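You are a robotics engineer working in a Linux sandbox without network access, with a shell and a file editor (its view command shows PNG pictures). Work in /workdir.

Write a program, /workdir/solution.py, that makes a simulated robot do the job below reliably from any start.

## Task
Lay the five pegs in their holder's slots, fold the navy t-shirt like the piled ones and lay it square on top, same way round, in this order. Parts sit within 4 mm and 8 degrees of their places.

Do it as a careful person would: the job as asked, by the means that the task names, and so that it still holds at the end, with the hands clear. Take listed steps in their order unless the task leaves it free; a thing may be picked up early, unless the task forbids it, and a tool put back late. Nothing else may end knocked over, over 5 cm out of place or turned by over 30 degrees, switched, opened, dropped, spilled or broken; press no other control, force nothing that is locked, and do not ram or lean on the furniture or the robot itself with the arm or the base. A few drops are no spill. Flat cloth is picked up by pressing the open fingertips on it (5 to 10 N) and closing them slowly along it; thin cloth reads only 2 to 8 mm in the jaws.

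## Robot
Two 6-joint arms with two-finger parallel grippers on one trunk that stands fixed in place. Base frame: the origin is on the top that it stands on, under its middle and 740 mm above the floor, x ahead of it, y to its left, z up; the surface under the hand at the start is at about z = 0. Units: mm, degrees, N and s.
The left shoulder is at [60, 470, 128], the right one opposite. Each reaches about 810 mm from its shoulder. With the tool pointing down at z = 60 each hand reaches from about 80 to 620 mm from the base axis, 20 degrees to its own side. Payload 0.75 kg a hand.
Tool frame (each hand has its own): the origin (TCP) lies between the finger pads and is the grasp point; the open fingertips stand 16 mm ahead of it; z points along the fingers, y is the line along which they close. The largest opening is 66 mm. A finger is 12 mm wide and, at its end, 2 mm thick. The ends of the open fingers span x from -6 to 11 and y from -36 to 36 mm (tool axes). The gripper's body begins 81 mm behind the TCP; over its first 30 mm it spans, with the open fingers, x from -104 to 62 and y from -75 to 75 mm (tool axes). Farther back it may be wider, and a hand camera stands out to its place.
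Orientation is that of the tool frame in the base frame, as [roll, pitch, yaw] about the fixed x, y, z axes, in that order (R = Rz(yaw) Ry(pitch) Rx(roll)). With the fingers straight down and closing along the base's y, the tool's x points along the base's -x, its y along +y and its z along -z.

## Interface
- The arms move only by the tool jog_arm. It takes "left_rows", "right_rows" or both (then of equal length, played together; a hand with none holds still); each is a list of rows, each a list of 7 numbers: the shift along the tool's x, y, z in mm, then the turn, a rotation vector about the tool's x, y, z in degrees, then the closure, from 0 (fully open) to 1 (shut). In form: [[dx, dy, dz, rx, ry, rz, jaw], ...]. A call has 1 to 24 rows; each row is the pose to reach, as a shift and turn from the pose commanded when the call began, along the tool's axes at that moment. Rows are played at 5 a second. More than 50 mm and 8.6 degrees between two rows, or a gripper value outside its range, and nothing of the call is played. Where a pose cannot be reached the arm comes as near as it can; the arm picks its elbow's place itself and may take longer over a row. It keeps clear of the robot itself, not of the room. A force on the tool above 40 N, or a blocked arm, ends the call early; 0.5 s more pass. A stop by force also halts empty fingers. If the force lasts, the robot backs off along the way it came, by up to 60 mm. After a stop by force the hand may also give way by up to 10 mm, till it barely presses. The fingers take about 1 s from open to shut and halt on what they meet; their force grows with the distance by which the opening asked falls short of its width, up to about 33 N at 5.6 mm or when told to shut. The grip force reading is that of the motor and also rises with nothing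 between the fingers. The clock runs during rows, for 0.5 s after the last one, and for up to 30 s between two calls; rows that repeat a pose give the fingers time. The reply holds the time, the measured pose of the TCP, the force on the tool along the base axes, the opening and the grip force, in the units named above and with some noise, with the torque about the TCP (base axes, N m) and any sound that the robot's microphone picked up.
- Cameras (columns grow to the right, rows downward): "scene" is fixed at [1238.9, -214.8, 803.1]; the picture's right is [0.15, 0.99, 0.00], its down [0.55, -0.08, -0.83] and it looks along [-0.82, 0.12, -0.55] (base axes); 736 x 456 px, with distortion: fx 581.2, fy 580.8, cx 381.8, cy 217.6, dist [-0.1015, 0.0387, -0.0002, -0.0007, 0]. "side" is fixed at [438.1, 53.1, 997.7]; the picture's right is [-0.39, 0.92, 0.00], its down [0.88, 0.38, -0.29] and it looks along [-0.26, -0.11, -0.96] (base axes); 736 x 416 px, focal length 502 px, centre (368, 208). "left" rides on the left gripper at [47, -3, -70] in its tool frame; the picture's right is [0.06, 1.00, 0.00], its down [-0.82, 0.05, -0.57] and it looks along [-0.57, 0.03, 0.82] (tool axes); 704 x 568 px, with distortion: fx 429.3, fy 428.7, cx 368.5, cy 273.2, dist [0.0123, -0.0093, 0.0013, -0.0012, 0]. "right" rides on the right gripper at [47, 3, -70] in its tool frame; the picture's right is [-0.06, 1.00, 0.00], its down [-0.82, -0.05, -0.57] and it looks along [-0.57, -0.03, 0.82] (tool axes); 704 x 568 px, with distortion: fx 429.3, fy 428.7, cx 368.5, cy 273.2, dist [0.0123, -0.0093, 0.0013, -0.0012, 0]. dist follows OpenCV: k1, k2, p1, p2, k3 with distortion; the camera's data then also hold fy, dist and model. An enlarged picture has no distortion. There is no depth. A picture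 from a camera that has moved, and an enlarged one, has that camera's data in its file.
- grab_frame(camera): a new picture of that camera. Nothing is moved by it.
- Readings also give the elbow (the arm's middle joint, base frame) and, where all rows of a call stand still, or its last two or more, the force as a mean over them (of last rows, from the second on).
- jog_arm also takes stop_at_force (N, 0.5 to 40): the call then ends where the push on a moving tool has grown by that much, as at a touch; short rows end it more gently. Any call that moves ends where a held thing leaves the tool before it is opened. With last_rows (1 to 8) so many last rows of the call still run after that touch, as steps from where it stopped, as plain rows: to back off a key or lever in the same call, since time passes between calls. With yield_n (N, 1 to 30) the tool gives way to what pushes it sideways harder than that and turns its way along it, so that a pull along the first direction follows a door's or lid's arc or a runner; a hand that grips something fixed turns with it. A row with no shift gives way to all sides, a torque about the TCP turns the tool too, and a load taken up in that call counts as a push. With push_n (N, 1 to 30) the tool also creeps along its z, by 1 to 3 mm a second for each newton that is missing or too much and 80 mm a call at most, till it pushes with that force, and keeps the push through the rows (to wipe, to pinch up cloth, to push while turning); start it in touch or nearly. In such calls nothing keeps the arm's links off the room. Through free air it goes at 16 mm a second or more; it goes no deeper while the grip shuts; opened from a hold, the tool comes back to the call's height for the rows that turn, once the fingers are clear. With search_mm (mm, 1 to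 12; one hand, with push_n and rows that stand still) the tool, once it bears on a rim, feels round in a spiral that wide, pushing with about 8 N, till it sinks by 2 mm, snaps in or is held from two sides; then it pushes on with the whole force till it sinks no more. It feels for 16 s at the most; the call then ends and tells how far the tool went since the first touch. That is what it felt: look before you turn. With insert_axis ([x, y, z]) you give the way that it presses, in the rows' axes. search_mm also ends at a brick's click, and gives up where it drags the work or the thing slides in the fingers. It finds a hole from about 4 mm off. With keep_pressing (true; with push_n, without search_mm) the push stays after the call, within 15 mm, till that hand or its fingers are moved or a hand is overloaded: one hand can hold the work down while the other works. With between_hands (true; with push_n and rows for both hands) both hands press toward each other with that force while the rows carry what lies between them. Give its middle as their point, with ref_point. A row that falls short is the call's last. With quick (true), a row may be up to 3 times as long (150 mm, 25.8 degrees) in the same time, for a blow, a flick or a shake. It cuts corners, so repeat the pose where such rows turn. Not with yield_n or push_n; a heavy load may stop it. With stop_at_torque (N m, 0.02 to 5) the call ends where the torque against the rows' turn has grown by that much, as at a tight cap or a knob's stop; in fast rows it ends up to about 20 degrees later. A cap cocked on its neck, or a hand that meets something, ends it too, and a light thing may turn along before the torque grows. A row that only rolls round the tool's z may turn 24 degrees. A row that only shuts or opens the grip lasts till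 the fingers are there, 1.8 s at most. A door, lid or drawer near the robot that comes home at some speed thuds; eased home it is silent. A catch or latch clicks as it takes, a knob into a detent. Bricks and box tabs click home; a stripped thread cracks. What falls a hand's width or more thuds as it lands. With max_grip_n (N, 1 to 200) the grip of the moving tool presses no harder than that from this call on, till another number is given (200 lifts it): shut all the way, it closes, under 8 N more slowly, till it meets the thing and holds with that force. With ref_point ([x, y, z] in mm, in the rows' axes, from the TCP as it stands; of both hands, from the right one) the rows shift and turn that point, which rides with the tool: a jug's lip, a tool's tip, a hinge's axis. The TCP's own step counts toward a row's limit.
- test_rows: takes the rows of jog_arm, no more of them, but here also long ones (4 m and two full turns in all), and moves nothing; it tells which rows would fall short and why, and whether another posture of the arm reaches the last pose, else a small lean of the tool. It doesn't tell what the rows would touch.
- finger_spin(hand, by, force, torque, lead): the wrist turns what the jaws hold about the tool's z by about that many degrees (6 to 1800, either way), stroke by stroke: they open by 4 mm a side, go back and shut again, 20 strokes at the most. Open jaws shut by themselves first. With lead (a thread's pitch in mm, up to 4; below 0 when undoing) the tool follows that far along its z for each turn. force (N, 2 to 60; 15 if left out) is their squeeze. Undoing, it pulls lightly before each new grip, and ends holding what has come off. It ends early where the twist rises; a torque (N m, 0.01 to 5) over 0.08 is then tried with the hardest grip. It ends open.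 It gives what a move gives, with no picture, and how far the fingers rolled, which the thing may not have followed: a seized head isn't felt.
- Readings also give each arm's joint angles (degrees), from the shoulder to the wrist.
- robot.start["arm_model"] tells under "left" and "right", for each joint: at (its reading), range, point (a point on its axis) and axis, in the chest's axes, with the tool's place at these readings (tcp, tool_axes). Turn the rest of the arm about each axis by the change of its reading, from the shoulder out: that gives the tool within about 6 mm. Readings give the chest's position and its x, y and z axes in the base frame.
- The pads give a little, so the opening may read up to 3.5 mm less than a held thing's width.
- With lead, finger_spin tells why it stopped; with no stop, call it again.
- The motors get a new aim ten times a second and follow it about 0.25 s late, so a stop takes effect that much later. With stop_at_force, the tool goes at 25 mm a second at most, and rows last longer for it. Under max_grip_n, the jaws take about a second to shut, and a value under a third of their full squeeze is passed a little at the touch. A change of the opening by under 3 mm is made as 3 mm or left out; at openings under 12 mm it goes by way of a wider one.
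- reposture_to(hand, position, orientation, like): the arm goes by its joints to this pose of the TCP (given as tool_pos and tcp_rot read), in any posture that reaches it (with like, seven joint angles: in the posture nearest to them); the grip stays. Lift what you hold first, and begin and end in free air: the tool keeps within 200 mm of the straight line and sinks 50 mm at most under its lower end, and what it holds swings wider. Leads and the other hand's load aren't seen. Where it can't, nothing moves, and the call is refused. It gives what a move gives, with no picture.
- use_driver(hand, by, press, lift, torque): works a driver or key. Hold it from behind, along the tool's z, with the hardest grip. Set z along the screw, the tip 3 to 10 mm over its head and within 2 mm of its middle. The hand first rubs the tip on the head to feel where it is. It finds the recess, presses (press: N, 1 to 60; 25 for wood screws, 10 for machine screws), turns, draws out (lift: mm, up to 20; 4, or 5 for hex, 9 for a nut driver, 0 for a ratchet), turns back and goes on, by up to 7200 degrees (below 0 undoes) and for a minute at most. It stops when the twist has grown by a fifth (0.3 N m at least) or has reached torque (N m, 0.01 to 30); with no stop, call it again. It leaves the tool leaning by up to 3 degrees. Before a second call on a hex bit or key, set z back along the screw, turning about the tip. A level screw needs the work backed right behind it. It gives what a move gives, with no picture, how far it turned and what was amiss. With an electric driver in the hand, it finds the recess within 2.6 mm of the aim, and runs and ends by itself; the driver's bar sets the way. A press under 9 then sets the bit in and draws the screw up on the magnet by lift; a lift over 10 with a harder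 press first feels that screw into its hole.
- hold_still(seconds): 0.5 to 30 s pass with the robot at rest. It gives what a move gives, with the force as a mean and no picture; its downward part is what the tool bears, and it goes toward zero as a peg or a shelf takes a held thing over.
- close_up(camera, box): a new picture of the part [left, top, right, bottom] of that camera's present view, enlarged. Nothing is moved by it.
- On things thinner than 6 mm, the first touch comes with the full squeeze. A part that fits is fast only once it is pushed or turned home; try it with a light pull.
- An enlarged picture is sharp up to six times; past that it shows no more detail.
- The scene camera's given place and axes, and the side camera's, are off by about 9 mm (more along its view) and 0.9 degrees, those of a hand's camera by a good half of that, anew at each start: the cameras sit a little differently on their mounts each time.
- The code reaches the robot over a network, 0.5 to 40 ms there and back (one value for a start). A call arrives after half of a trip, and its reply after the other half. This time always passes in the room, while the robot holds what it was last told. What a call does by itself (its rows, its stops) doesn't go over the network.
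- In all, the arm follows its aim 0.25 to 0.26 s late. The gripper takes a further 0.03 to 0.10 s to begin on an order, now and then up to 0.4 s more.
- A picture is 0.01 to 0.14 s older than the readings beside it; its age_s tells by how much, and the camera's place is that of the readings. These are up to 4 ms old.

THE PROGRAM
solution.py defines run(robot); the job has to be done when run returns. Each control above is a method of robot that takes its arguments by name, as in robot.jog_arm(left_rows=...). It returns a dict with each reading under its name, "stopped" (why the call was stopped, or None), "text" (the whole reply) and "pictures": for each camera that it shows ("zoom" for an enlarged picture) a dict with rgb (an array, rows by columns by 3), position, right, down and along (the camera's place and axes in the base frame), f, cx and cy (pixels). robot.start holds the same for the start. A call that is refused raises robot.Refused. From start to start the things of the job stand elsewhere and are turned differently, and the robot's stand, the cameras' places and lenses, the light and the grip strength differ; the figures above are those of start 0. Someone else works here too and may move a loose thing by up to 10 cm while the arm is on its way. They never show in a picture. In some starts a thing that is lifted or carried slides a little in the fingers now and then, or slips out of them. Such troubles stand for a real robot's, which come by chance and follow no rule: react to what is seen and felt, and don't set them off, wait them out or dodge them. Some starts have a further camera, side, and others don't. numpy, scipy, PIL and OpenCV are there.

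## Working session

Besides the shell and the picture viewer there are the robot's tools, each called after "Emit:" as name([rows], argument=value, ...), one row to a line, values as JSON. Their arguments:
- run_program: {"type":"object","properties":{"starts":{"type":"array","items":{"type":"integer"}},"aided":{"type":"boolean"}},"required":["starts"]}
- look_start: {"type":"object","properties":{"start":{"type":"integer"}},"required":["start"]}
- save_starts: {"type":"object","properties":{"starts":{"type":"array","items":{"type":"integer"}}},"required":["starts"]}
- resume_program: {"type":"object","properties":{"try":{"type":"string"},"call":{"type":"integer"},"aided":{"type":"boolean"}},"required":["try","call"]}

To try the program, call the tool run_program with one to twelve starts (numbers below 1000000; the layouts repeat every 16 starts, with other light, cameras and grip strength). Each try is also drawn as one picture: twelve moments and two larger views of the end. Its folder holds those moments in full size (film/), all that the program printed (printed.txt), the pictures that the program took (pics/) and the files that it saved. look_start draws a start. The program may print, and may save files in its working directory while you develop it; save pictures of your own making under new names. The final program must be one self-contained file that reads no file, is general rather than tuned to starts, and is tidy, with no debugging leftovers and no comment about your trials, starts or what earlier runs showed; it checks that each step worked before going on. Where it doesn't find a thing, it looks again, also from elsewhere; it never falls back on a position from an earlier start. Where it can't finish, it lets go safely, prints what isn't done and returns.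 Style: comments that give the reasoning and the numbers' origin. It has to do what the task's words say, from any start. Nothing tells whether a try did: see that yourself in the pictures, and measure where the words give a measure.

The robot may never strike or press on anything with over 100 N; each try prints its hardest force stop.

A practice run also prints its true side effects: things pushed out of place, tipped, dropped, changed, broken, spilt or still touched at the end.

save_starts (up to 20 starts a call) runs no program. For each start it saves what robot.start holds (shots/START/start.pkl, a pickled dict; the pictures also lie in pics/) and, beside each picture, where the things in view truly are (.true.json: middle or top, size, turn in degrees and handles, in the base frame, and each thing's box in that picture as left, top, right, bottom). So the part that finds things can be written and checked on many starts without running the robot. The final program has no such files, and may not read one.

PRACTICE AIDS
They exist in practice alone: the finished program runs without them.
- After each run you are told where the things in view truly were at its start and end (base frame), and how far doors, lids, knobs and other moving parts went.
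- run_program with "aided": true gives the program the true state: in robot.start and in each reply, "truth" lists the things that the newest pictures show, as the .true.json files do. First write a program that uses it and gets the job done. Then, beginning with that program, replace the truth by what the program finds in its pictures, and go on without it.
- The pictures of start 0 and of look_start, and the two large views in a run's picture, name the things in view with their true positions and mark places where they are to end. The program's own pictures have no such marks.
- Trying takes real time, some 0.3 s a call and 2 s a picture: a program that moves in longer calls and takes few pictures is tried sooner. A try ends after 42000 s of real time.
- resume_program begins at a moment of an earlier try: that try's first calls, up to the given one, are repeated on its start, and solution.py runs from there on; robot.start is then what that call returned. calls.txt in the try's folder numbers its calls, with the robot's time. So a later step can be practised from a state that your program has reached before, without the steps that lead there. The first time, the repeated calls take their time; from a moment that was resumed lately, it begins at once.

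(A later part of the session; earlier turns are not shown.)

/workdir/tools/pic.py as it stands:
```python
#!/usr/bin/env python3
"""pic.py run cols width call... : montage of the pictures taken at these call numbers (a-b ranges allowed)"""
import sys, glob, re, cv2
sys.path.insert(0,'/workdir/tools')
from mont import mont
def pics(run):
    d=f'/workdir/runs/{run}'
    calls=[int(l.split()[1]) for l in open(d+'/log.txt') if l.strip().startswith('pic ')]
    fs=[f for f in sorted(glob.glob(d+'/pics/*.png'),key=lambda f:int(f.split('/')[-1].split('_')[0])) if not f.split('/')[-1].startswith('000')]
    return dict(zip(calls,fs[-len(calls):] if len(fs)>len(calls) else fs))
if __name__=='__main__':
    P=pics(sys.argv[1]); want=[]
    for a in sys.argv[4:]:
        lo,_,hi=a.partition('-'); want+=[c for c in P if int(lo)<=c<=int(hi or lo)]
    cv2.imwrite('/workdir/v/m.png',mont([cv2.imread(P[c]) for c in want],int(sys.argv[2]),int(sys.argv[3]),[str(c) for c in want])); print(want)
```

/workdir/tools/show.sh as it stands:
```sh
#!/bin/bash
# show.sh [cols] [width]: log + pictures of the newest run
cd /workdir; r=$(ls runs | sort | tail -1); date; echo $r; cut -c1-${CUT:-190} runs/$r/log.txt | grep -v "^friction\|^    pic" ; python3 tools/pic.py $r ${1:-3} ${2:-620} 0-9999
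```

Emit:
resume_program(try="021_start0", call=195, aided=true)

```text
start 0: the program crashed; ended at 325 s after 3 calls; force stops 0; side effects: ft tee is still touched; picture: runs/022_start0/film.png
truly, at the start (base frame, mm): peg holder middle [325.0, -342.0, 8.0], turned -177.0 degrees; line peg middle [430.0, 59.0, 8.0], turned 112.0 degrees; line peg middle [368.0, -62.0, 8.0], turned 111.0 degrees; line peg middle [438.0, -167.0, 8.0], turned -122.0 degrees; line peg middle [212.0, 54.0, 8.0], turned -133.0 degrees; line peg middle [240.0, -16.0, 8.0], turned 10.0 degrees; navy t-shirt middle [371.0, 252.0, 26.0], its own corners (two of the hem, then the upper outer ends) [[427.0, 272.0, 6.0], [398.0, 227.0, 2.0], [363.0, 286.0, 1.0], [363.0, 106.0, 7.0]], the middle of its top edge [329.0, 216.0, 2.0], 20% lying open
truly, at the end (base frame, mm): peg holder middle [322.0, -343.0, 8.0], turned -178.0 degrees; line peg middle [319.0, -274.0, 14.0], turned 1.0 degrees; line peg middle [322.0, -377.0, 14.0], turned 2.0 degrees; line peg middle [324.0, -408.0, 14.0], turned 179.0 degrees; line peg middle [322.0, -309.0, 14.0], turned -178.0 degrees; line peg middle [321.0, -344.0, 14.0], turned 2.0 degrees; navy t-shirt middle [279.0, 121.0, 12.0], its own corners (two of the hem, then the upper outer ends) [[318.0, 54.0, 2.0], [208.0, -128.0, 2.0], [488.0, 27.0, 1.0], [170.0, 350.0, 43.0]], the middle of its top edge [379.0, 283.0, 2.0], 61% lying open; piled t-shirt middle [412.0, 508.0, 31.0], turned 94.0 degrees; piled t-shirt middle [399.0, 513.0, 10.0], turned 91.0 degrees
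Traceback (most recent call last):
  File "solution.py", line 1454, in run
    try: main(robot)
         ~~~~^^^^^^^
  File "solution.py", line 1499, in main
    pinch({R:corner(R,(482,12),d,heading(-d)-20)},opening=46,high=60)
             ~~~~~~^^^^^^^^^^^^^^^^^^^^^^^^^^^^^
  File "solution.py", line 1489, in corner
    v=hover(arm,H-20*d,yaw); g,m,known=local_mask(v,H); P=g[m&(np.linalg.norm(g-H,axis=-1)<50)]; H=extreme(P,d); log('CORNER',H)
                                                                                                   ~~~~~~~^^^^^
  File "solution.py", line 1469, in extreme
    s=pts@d; return pts[s>s.max()-4].mean(0)
                          ~~~~~^^
ValueError: zero-size array to reduction operation maximum which has no identity
```

```bash
cd /workdir && tools/show.sh 3 620
```

```text
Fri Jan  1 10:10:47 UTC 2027
022_start0
    t=322.4 w=178 #196 n=6 r tip=[ 167.6 -145.1  142. ] miss=[-2.7  1.7  3.8] F=[-0.3 -0.1 -2.3] w=29.7
    t=325.0 w=197 #197 n=10 r tip=[461.6  27.4  87.7] miss=[-6.3  1.3  7.7] F=[-7.3 -5.2 -0.1] w=66.1
[198]
```

View /workdir/v/m.png

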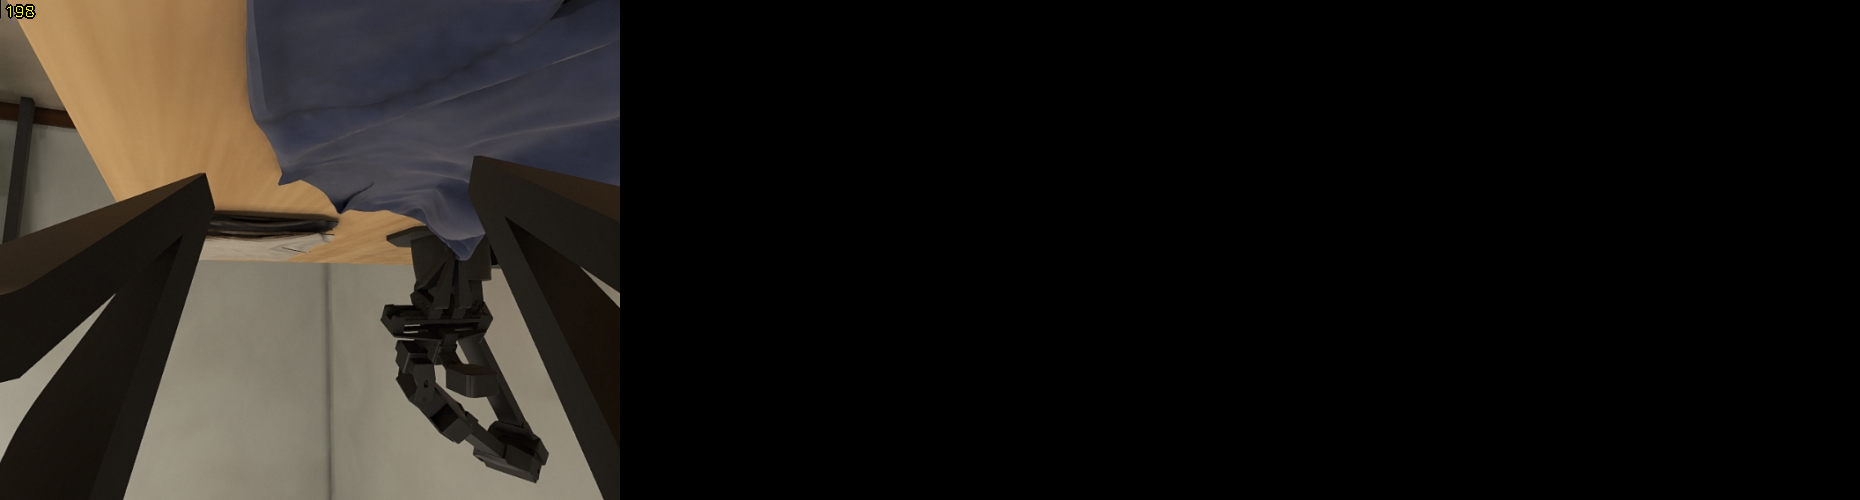

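```bash
cd /workdir && ls && cat exp/lc.py && cat exp/e9.py
```

```text
__pycache__
exp
pics
runs
shots
solution.py
src
start0
tools
v

# ---- cloth experiment helpers
class Fake:
    def __init__(s,robot):
        s._r=robot; st=dict(robot.start)
        if len(st.get('pictures') or {})<3: st['pictures']=pickle.load(open('/workdir/shots/0/start.pkl','rb'))['pictures']
        s.start=st
    def __getattr__(s,k): return getattr(s._r,k)
def boot(robot,state):
    global cell,hands,L,R
    cell=Cell(Fake(robot)); dev_start(cell); more=dev_load(cell,f'/workdir/runs/{state}.pkl'); hands=cell.hands; L,R=hands.both
    return more
def shirt():
    t=DEV['navy t-shirt']; return np.array(t['own_corners']),np.array(t['neck'])
def snap(*names):
    out=[]
    for n in names:
        try: out.append(cell.robot.grab_frame(camera=n))
        except cell.robot.Refused: pass
    t=DEV.get('navy t-shirt')
    if t: log('  SHIRT',np.array(t['own_corners']).astype(int).tolist(),t['neck'],t['lies_open'],t['top_z'])
def zoom(centre,half=330,z=0):
    v=View(cell.eyes.cameras['scene'],cell.robot.grab_frame(camera='scene')['pictures']['scene'])
    u=v.project([(centre[0]+a*half*.8,centre[1]+b*half,h) for a in(-1,1) for b in(-1,1) for h in(0,z)]); lo=np.maximum(u.min(0),0); hi=np.minimum(u.max(0),v.rgb.shape[1::-1])
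    cell.robot.close_up(camera='scene',box=[int(x) for x in(*lo,*hi)])
def mv(paths,**kw):
    if not hands.move(paths,**kw):
        log('   retry last leg'); hands.move({a:[{k:v for p in P for k,v in p.items() if k!='rows'}] for a,P in paths.items()},**kw)
def pinch_lean(arm,tip,yaw):
    for a in sorted(range(-48,49,2),key=abs):
        if all(arm.reaches(tool_pose(at_height(tip,z),yaw,a*toward(yaw))) for z in(-8,40)): return a*toward(yaw)
    raise SystemExit(f'unreachable {arm.name} {tip} {yaw}')
def pinch(grips,opening=45,press=6,z=0,high=100,must=True):
    """grips: {arm:(place,yaw)}"""
    mv({a:[cell.rise_step(a,high),step(at_height(p,high),yaw,pinch_lean(a,p,yaw),opening),step(at_height(p,z+16))] for a,(p,yaw) in grips.items()},stride=46)
    mv({a:[step(at_height(p,z+8))] for a,(p,yaw) in grips.items()})
    hands.move({a:[step(rows=2),step(opening=17,rows=3),step(opening=0)] for a in grips},push_n=press)
    for a in grips: a.command=a.forward(a.joints); a.aim=dict(a.aim,tip=a.tip)
    if any(a.aim['opening']>1 for a in grips): mv({a:[step(opening=0,rows=2)] for a in grips})
    log('PINCH',[(a.name,a.width,a.tip) for a in grips])
    if must and any(a.width<.6 for a in grips): snap('side'); raise SystemExit('pinch missed')
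def holding(*arms):
    if any(a.width<.6 for a in arms): snap('side'); raise SystemExit('lost')
def arc(a,b,height,z_end=22,n=6):
    a,b=np.array(a[:2],float),np.array(b[:2],float); out=[]
    for k in range(1,n+1):
        t=np.pi*k/n; out.append(step(at_height(a+(b-a)*(1-np.cos(t))/2,max(height*np.sin(t),z_end))))
    return out
def release(*arms,opening=30,up=90):
    mv({a:[step(opening=opening,rows=3),step(a.aim['tip']+(0,0,up))] for a in arms})
def run(robot):
    try: main(robot)
    except SystemExit as e: print('ABORT',e)
def save(name): dev_save(cell,name)
def unit(v): v=np.asarray(v,float)[:2]; return v/norm(v)
def edge_at(view,p,d,z=4,reach=60):
    t=np.arange(-reach,reach,.5); pts=at_height(np.array(p[:2])+t[:,None]*np.array(d),z)
    m=view.sample(view.navy,pts[:,None])[:,0]>.5
    k=np.flatnonzero(m[:-1]&~m[1:]); k=k[np.argmin(np.abs(t[k]))]; return pts[k,:2]
def hover(arm,p,yaw,h=80,opening=66):
    mv({arm:[cell.rise_step(arm,h),step(at_height(p,h),yaw,pinch_lean(arm,p,yaw),opening),step(rows=1)]},stride=46); return cell.eyes.look(arm.name)
GRID=np.stack(np.meshgrid(np.arange(20,620,2.),np.arange(-400,700,2.),indexing='ij'),-1)
def navy_points(view,z=4,near=None):
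    m=(view.sample(view.navy,at_height(GRID,z))>.5).astype('u1'); m=cv2.morphologyEx(m,cv2.MORPH_OPEN,disc(2))
    n,lab,st,_=cv2.connectedComponentsWithStats(m); return GRID[lab==1+np.argmax(st[1:,4])]
def extreme(pts,d):
    s=pts@d; return pts[s>s.max()-4].mean(0)
def local_mask(view,c,z=4,r=90):
    g=np.stack(np.meshgrid(*[np.arange(-r,r+1.)]*2,indexing='ij'),-1)+np.array(c[:2]); p=at_height(g,z)
    m=view.sample(view.navy,p)>.5; known=view.sample(~view.camera.fingers,p)>.99
    return g,m,known
def grip_near(view,target,yaw,opening=46,margin=6,spread=0):
    """nearest grip to target with both fingertips on the cloth"""
    g,m,known=local_mask(view,target); depth=cv2.distanceTransform((m|~known).astype('u1'),cv2.DIST_L2,5); best=(1e9,)
    for dy in range(-spread,spread+1,5):
        ok=m.copy()
        for s in(-1,1):
            for a in(-5,5):
                o=s*(opening/2+1)*toward(yaw+dy+90)+a*toward(yaw+dy)
                ok&=cv2.warpAffine(depth,np.float32([[1,0,-o[1]],[0,1,-o[0]]]),depth.shape)>margin
        cost=np.where(ok,np.linalg.norm(g-target[:2],axis=-1)+.05*abs(dy),1e9); k=np.unravel_index(cost.argmin(),cost.shape)
        if cost[k]<best[0]: best=(cost[k],g[k],yaw+dy)
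    log('GRIP',best); return best[1],best[2]
def corner(arm,H,d,yaw=None,spread=20,**kw):
    """hover over the rough corner H (pointing along d), find it again, plan a grip"""
    H=np.array(H[:2],float); yaw=heading(-d) if yaw is None else yaw
    v=hover(arm,H-20*d,yaw); g,m,known=local_mask(v,H); P=g[m&(np.linalg.norm(g-H,axis=-1)<50)]; H=extreme(P,d); log('CORNER',H)
    return grip_near(v,H,yaw,spread=spread,**kw)
def sync(calls,**openings):
    DEV['calls']=calls
    for a in hands.both:
        a.command=a.forward(a.joints); a.aim=dict(step_to(a.pose),opening=np.float64(0. if a.width<8 else a.width))
        a.aim['yaw']=a.bearing(a.tip)+wrap(a.aim['yaw']-a.bearing(a.tip))
def main(robot):
    boot(robot,'021_start0/s2'); sync(195)
    release(R); d=toward(-45)
    pinch({R:corner(R,(482,12),d,heading(-d)-20)},opening=46,high=60)
    mv({L:[step((200,330,200)),step((300,345,420),-90,(0,-30)),step((250,345,400)),step(rows=4)],R:[step((420,-20,150)),step((300,-115,420),90,(0,30)),step((250,-115,400))]},stride=46)
    holding(L,R); snap('scene','side'); save('s1')
    mv({a:[step((190,y,370)),step((240,y,330)),step((560,y,130)),step((560,y,25))] for a,y in((L,345),(R,-115))})
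    snap('scene'); save('s2')
    release(L,R); mv({a:[cell.rest_step(a)] for a in(L,R)},stride=48)
    snap('scene','side'); save('s3')
```

```bash
cd /workdir && cat src/10_geometry.py src/20_arm.py
```

```text
"""Lay five pegs in their holder, fold the navy t-shirt and lay it on the pile.

Lengths are in mm and angles in degrees, in the base frame unless said otherwise.
A pose is a 4 x 4 matrix. The table top is z = 0.
"""
import itertools
from functools import cached_property

import cv2
import numpy as np
from scipy.ndimage import map_coordinates
from scipy.optimize import least_squares
from scipy.spatial.transform import Rotation


class Setback(Exception):
    """A step did not work out. The caller looks again and starts the step anew."""


# ------------------------------------------------------------------ geometry

def frame(position=(0, 0, 0), turn=(0, 0, 0)):
    """The pose with this origin and this rotation vector."""
    pose = np.eye(4)
    pose[:3, :3] = cv2.Rodrigues(np.radians(np.asarray(turn, float)))[0]
    pose[:3, 3] = position
    return pose


def flat(place, yaw, z=0.0):
    """The pose of a thing that lies level."""
    return frame((place[0], place[1], z), (0, 0, yaw))


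def nudged(pose, change):
    """The pose shifted and turned along its own axes (three numbers each)."""
    return pose @ frame(change[:3], change[3:6])


def inverse(pose):
    return np.linalg.inv(pose)


def carry(pose, points):
    """Points given in a pose's own axes, as seen from outside it."""
    return np.asarray(points, float) @ pose[:3, :3].T + pose[:3, 3]


def turn_of(pose):
    return np.degrees(cv2.Rodrigues(np.ascontiguousarray(pose[:3, :3]))[0].ravel())


def norm(vector):
    return float(np.linalg.norm(vector))


def heading(vector):
    return float(np.degrees(np.arctan2(vector[1], vector[0])))


def toward(angle):
    """The level unit vector with this heading."""
    return np.array([np.cos(np.radians(angle)), np.sin(np.radians(angle))])


def yaw_of(pose):
    return heading(pose[:2, 0])


def wrap(angle, period=360):
    return (angle + period / 2) % period - period / 2


def at_height(places, z):
    """Places on the table (the last axis holds x and y) raised to a height."""
    places = np.asarray(places, float)[..., :2]
    return np.concatenate([places, np.full(places.shape[:-1] + (1,), float(z))], -1)


def meeting_point(starts, throughs):
    """The point nearest to all the lines, each from a start through a point."""
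    ways = [(through - start) / norm(through - start) for start, through in zip(starts, throughs)]
    across = [np.eye(3) - np.outer(way, way) for way in ways]
    return np.linalg.solve(sum(across), sum(part @ start for part, start in zip(across, starts)))


# ---------------------------------------------------------------------- arms

# From robot.start["arm_model"]: with all joints at zero an arm stands straight up.
SHOULDERS = {"left": np.array([60.0, 470, 128]), "right": np.array([60.0, -470, 128])}
UPPER_ARM, FOREARM, HAND = 305.9, 300.0, 199.7
JOINT_AXES = np.eye(3)[[2, 1, 1, 2, 1, 2]]
LINKS = (0, 0, UPPER_ARM, FOREARM, 0, 0)
# The joints' ranges less some 5 degrees; the elbow stays 18 degrees short of straight.
JOINT_LOW = np.array([-170, -85, 18, -170, -100, -170])
JOINT_HIGH = np.array([170, 77, 160, 170, 121, 170])
# Rough masses (kg) and their centres on the upper arm, the forearm and the hand.
MASSES = ((1, 0.8, (0, 0, 153)), (2, 0.8, (0, 0, 150)), (5, 0.9, (-15, 0, 70)))
# The soft joints rest this far below their command per N m of that weight,
# and friction keeps them this far behind it (degrees, from command less reading).
DROOP = np.array([0, 0.12, 0.16, 0.5, 0.5, 0])
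FRICTION = np.array([0.3, 0.55, 0.6, 0.22, 0.24, 0.33])

TIP = np.array([3.3, 0, 16])  # between the fingertips, in the tool frame
FULL_OPENING = 66.0
FINGERS_DOWN = frame(turn=(0, 180, 0))


def joint_frames(joints):
    """Each joint's pose about the shoulder."""
    steps = (frame((0, 0, link), axis * angle)
             for link, axis, angle in zip(LINKS, JOINT_AXES, joints))
    return list(itertools.accumulate(steps, np.matmul))


def weight_torques(joints):
    """What the arm's own weight puts on each joint, in N m."""
    frames = np.array(joint_frames(joints))
    axes = np.einsum("jab,jb->ja", frames[:, :3, :3], JOINT_AXES)
    torques = np.zeros(6)
    for link, mass, centre in MASSES:
        lever = carry(frames[link], centre) - frames[:, :3, 3]
        moment = 9.8e-3 * mass * (lever[:, 0] * axes[:, 1] - lever[:, 1] * axes[:, 0])
        torques[:link + 1] += moment[:link + 1]
    return torques


def tool_pose(tip, yaw, lean):
    """Fingers down with the camera behind them as seen along yaw, then leaned.

    lean is a level vector: the way the fingers point, as long as the angle.
    """
    return (frame(tip, (lean[1], -lean[0], 0)) @ frame(turn=(0, 0, yaw))
            @ FINGERS_DOWN @ frame(-TIP))


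class Arm:
    """One arm: its kinematics, the errors of its readings and where it was sent."""

    # The errors of the readings, with their likely sizes: the joints' zeros, the
    # joints' give per N m, the place of the shoulder, and the camera's mount.
    ERROR_SIZES = np.array([1.5, 1.5, 1.5, 3, 3, 3] + [0.001, 0.15, 0.2, 1, 1.5, 0.001]
                           + [3, 3, 1.5] + [5, 5, 5, 0.4, 0.4, 0.4])

    def __init__(self, name, start):
        self.name = name
        self.side = 1 if name == "left" else -1
        self.shoulder = SHOULDERS[name]
        self.errors = np.zeros(len(self.ERROR_SIZES))
        self.joints = np.zeros(6)
        # What is added to the joints' commands: always, and in the way that each is going.
        self.trim, self.friction, self.going = np.zeros(6), FRICTION.copy(), np.zeros(6)
        self.take(start)
        self.mount = inverse(self.read) @ picture_pose(start["pictures"][name])
        self.command = self.read
        self.aim = dict(tip=self.tip, yaw=0.0, lean=np.zeros(2), opening=FULL_OPENING)

    def take(self, reply):
        """Keep this arm's readings from a reply."""
        self.read = frame(reply[self.name + "_tool_pos"])
        self.read[:3, :3] = Rotation.from_euler(
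            "xyz", reply[self.name + "_tcp_rot"], degrees=True).as_matrix()
        self.joints = self.joints_for(self.read)
        self.width = reply[self.name + "_grip_width"]
        self.force = np.array(reply[self.name + "_ft_force"], float)

    def forward(self, joints):
        return frame(self.shoulder) @ joint_frames(joints)[-1] @ frame((0, 0, HAND))

    def joints_for(self, pose):
        """Inverse kinematics, elbow up. Beyond its reach the elbow comes out straight."""
        wrist = pose[:3, 3] - HAND * pose[:3, 2] - self.shoulder
        cosine = (wrist @ wrist - UPPER_ARM ** 2 - FOREARM ** 2) / (2 * UPPER_ARM * FOREARM)
        elbow = np.degrees(np.arccos(np.clip(cosine, -1, 1)))
        waist = heading(wrist)
        pitch = (heading((wrist[2], norm(wrist[:2])))
                 - heading(FOREARM * toward(elbow) + (UPPER_ARM, 0)))
        rest = inverse(frame(turn=(0, 0, waist)) @ frame(turn=(0, pitch + elbow, 0))) @ pose
        twist, bend = heading(rest[:2, 2]), np.degrees(np.arccos(np.clip(rest[2, 2], -1, 1)))
        roll = heading((-rest[2, 0], rest[2, 1]))
        if abs(twist) > 120:  # the same pose with the wrist bent upward
            twist, bend, roll = wrap(twist + 180), -bend, wrap(roll + 180)
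        return np.array([waist, pitch, elbow, twist, bend, roll])

    def true_pose(self, joints, torques, errors):
        """Where the tool really is at these readings."""
        return frame(errors[12:15]) @ self.forward(joints + errors[:6] + errors[6:12] * torques)

    def readings_for(self, pose):
        """The readings at which the tool really has this pose."""
        joints = self.joints_for(frame(-self.errors[12:15]) @ pose)
        return joints - self.errors[:6] - self.errors[6:12] * weight_torques(joints)

    @property
    def pose(self):
        return self.true_pose(self.joints, weight_torques(self.joints), self.errors)

    @property
    def tip(self):
        return carry(self.pose, TIP)

    def bearing(self, place):
        return heading(np.asarray(place)[:2] - self.shoulder[:2])

    def reaches(self, pose):
        joints = self.joints_for(pose)
        read = joints - self.errors[:6]
        return joints[2] > JOINT_LOW[2] and all((JOINT_LOW - 3 < read) & (read < JOINT_HIGH))

    def lean_needed(self, tip, yaw, lean=(0, 0)):
        """The lean, with as much added away from the shoulder as the reach asks for."""
        outward = toward(self.bearing(tip))
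        for extra in range(125):
            leaned = np.asarray(lean, float) + extra * outward
            joints = self.joints_for(tool_pose(tip, yaw, leaned))
            if (joints[2] > JOINT_LOW[2] and joints[1] < JOINT_HIGH[1]
                    and joints[4] - self.errors[4] < JOINT_HIGH[4]):
                return leaned
        raise Setback(f"the {self.name} hand cannot reach {np.round(tip)}")

    def pose_for(self, aim):
        return tool_pose(aim["tip"], aim["yaw"],
                         self.lean_needed(aim["tip"], aim["yaw"], aim["lean"]))

    def commands_for(self, aims):
        """Poses to command so that the tool follows the aims despite droop and friction."""
        before, poses = self.joints, []
        for aim in aims:
            joints = self.readings_for(self.pose_for(aim))
            self.going = np.tanh(wrap(joints - before) / 0.15)
            poses.append(self.forward(joints + self.friction * self.going + self.trim
                                      - DROOP * weight_torques(joints)))
            before = joints
        return poses

    def miss(self):
        """How far the readings put the fingertips from their aim."""
        return self.tip - self.aim["tip"]


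def step(tip=None, yaw=None, lean=None, opening=None, rows=None):
    """One leg of a hand's path. What is left out stays; rows makes the leg last longer."""
    given = dict(tip=tip, yaw=yaw, lean=lean, opening=opening, rows=rows)
    return {key: np.asarray(value, float) for key, value in given.items() if value is not None}


def step_to(tool):
    """The step that gives the tool this pose."""
    tilt = np.degrees(np.arccos(np.clip(-tool[2, 2], -1, 1)))
    lean = tilt * toward(heading(tool[:2, 2]))
    upright = frame(turn=(-lean[1], lean[0], 0)) @ tool
    return step(carry(tool, TIP), yaw_of(upright) + 180, lean)


class Hands:
    """Moves one arm or both along paths of the fingertips."""

    # jog_arm allows 24 rows, and 50 mm and 8.6 degrees from one row to the next.
    ROWS, SHIFT, TURN = 24, 49.0, 8.4

    def __init__(self, robot):
        self.robot = robot
        self.left, self.right = Arm("left", robot.start), Arm("right", robot.start)
        self.both = (self.left, self.right)

    def take(self, reply):
        for arm in self.both:
            arm.take(reply)
        self.clock = reply["clock"]  #dev

    def other(self, arm):
        return self.right if arm is self.left else self.left

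    def anchor(self, arm):
        """Rows count from a command that no reading tells; reposture_to makes it known."""
        pose = arm.commands_for([arm.aim])[0]
        angles = Rotation.from_matrix(pose[:3, :3]).as_euler("xyz", degrees=True)
        now = self.robot.hold_still(seconds=0.5)[arm.name + "_joint angles"]
        try:
            self.take(self.robot.reposture_to(hand=arm.name, position=pose[:3, 3].tolist(),
                                              orientation=angles.tolist(), like=list(now)))
            arm.command = pose
        except self.robot.Refused:
            log("anchor refused")  #dev
            pass

    def move(self, paths, stride=40.0, **options):
        """Play each arm's list of steps, leg by leg in time with the other's.

        stride is the fingertips' way per row, at five rows a second.
        Returns False if the robot ended the move early.
        """
        aims = self._sample(paths, stride)
        poses = {arm: arm.commands_for(aims[arm]) for arm in paths}
        rows = list(self._within_limits(aims, poses))
        for first in range(0, len(rows), self.ROWS):
            if not self._play(rows[first:first + self.ROWS], options):
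                return False
        return True

    def go(self, arm, *steps, **options):
        return self.move({arm: steps}, **options)

    def settle(self, arm, tolerance, tries=4, axes=None):
        """Work off what friction and droop have left. Only for a tool in free air.

        With axes the tolerance holds along them, and three times as much otherwise.
        """
        for _ in range(tries):
            miss = arm.miss()
            if max(norm(miss) / 3, norm(miss if axes is None else axes @ miss)) < tolerance:
                break
            left_over = wrap(arm.readings_for(arm.pose_for(arm.aim)) - arm.joints)
            arm.trim = np.clip(arm.trim + 0.3 * left_over, -1.2, 1.2)
            arm.friction = np.clip(arm.friction + 0.3 * left_over * arm.going, 0, 2 * FRICTION)
            self.go(arm, step())

    def _sample(self, paths, stride):
        aims = {arm: [arm.aim] for arm in paths}
        for legs in itertools.zip_longest(*paths.values(), fillvalue={}):
            ends, count = {}, 1
            for arm, leg in zip(paths, legs):
                start = aims[arm][-1]
                end = ends[arm] = {key: leg.get(key, start[key]) for key in start}
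                # The wrist rolls half a turn to either side of the arm's own bearing.
                bearing = arm.bearing(end["tip"])
                end["yaw"] = bearing + wrap(end["yaw"] - bearing)
                swing = np.hypot(end["yaw"] - start["yaw"], norm(end["lean"] - start["lean"]))
                count = max(count, norm(end["tip"] - start["tip"]) / stride, swing / 7.2,
                            leg.get("rows", 1))
            count = int(np.ceil(count))
            for arm, end in ends.items():
                start = aims[arm][-1]
                aims[arm] += [{key: start[key] + (end[key] - start[key]) * row / count
                               for key in start} for row in range(1, count + 1)]
        return {arm: path[1:] for arm, path in aims.items()}

    def _within_limits(self, aims, poses):
        """Yield rows as {arm: (pose, aim)}, split where one would be too long."""
        last = {arm: arm.command for arm in aims}
        for row in range(len(next(iter(aims.values())))):
            changes = {}
            for arm in aims:
                change = inverse(last[arm]) @ poses[arm][row]
                changes[arm] = np.r_[change[:3, 3], turn_of(change)]
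            parts = 1 + int(max(max(norm(change[:3]) / self.SHIFT, norm(change[3:]) / self.TURN)
                                for change in changes.values()))
            for part in range(1, parts + 1):
                yield {arm: (nudged(last[arm], changes[arm] * part / parts), aims[arm][row])
                       for arm in aims}
            last = {arm: poses[arm][row] for arm in aims}

    def _play(self, rows, options):
        arguments = {}
        for arm in rows[0]:
            changes = [(inverse(arm.command) @ row[arm][0], row[arm][1]) for row in rows]
            arguments[arm.name + "_rows"] = [
                [*change[:3, 3].tolist(), *turn_of(change).tolist(),
                 float(np.clip(1 - aim["opening"] / FULL_OPENING, 0, 1))]
                for change, aim in changes]
        reply = self.robot.jog_arm(**arguments, **options)
        self.take(reply)
        for arm in rows[0]:
            arm.command, arm.aim = rows[-1][arm]
            log_move(arm, reply, len(rows))  #dev
            # After a stop or a shortfall the robot counts on from where the tool is.
            if reply["stopped"] or f"{arm.name} hand out of reach" in reply["text"]:
                arm.command = arm.forward(arm.joints)
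            if reply["stopped"]:
                nearest = min((row[arm][1] for row in rows),
                              key=lambda aim: norm(aim["tip"] - arm.tip))
                arm.aim = dict(nearest, tip=arm.tip)
        return not reply["stopped"]
```

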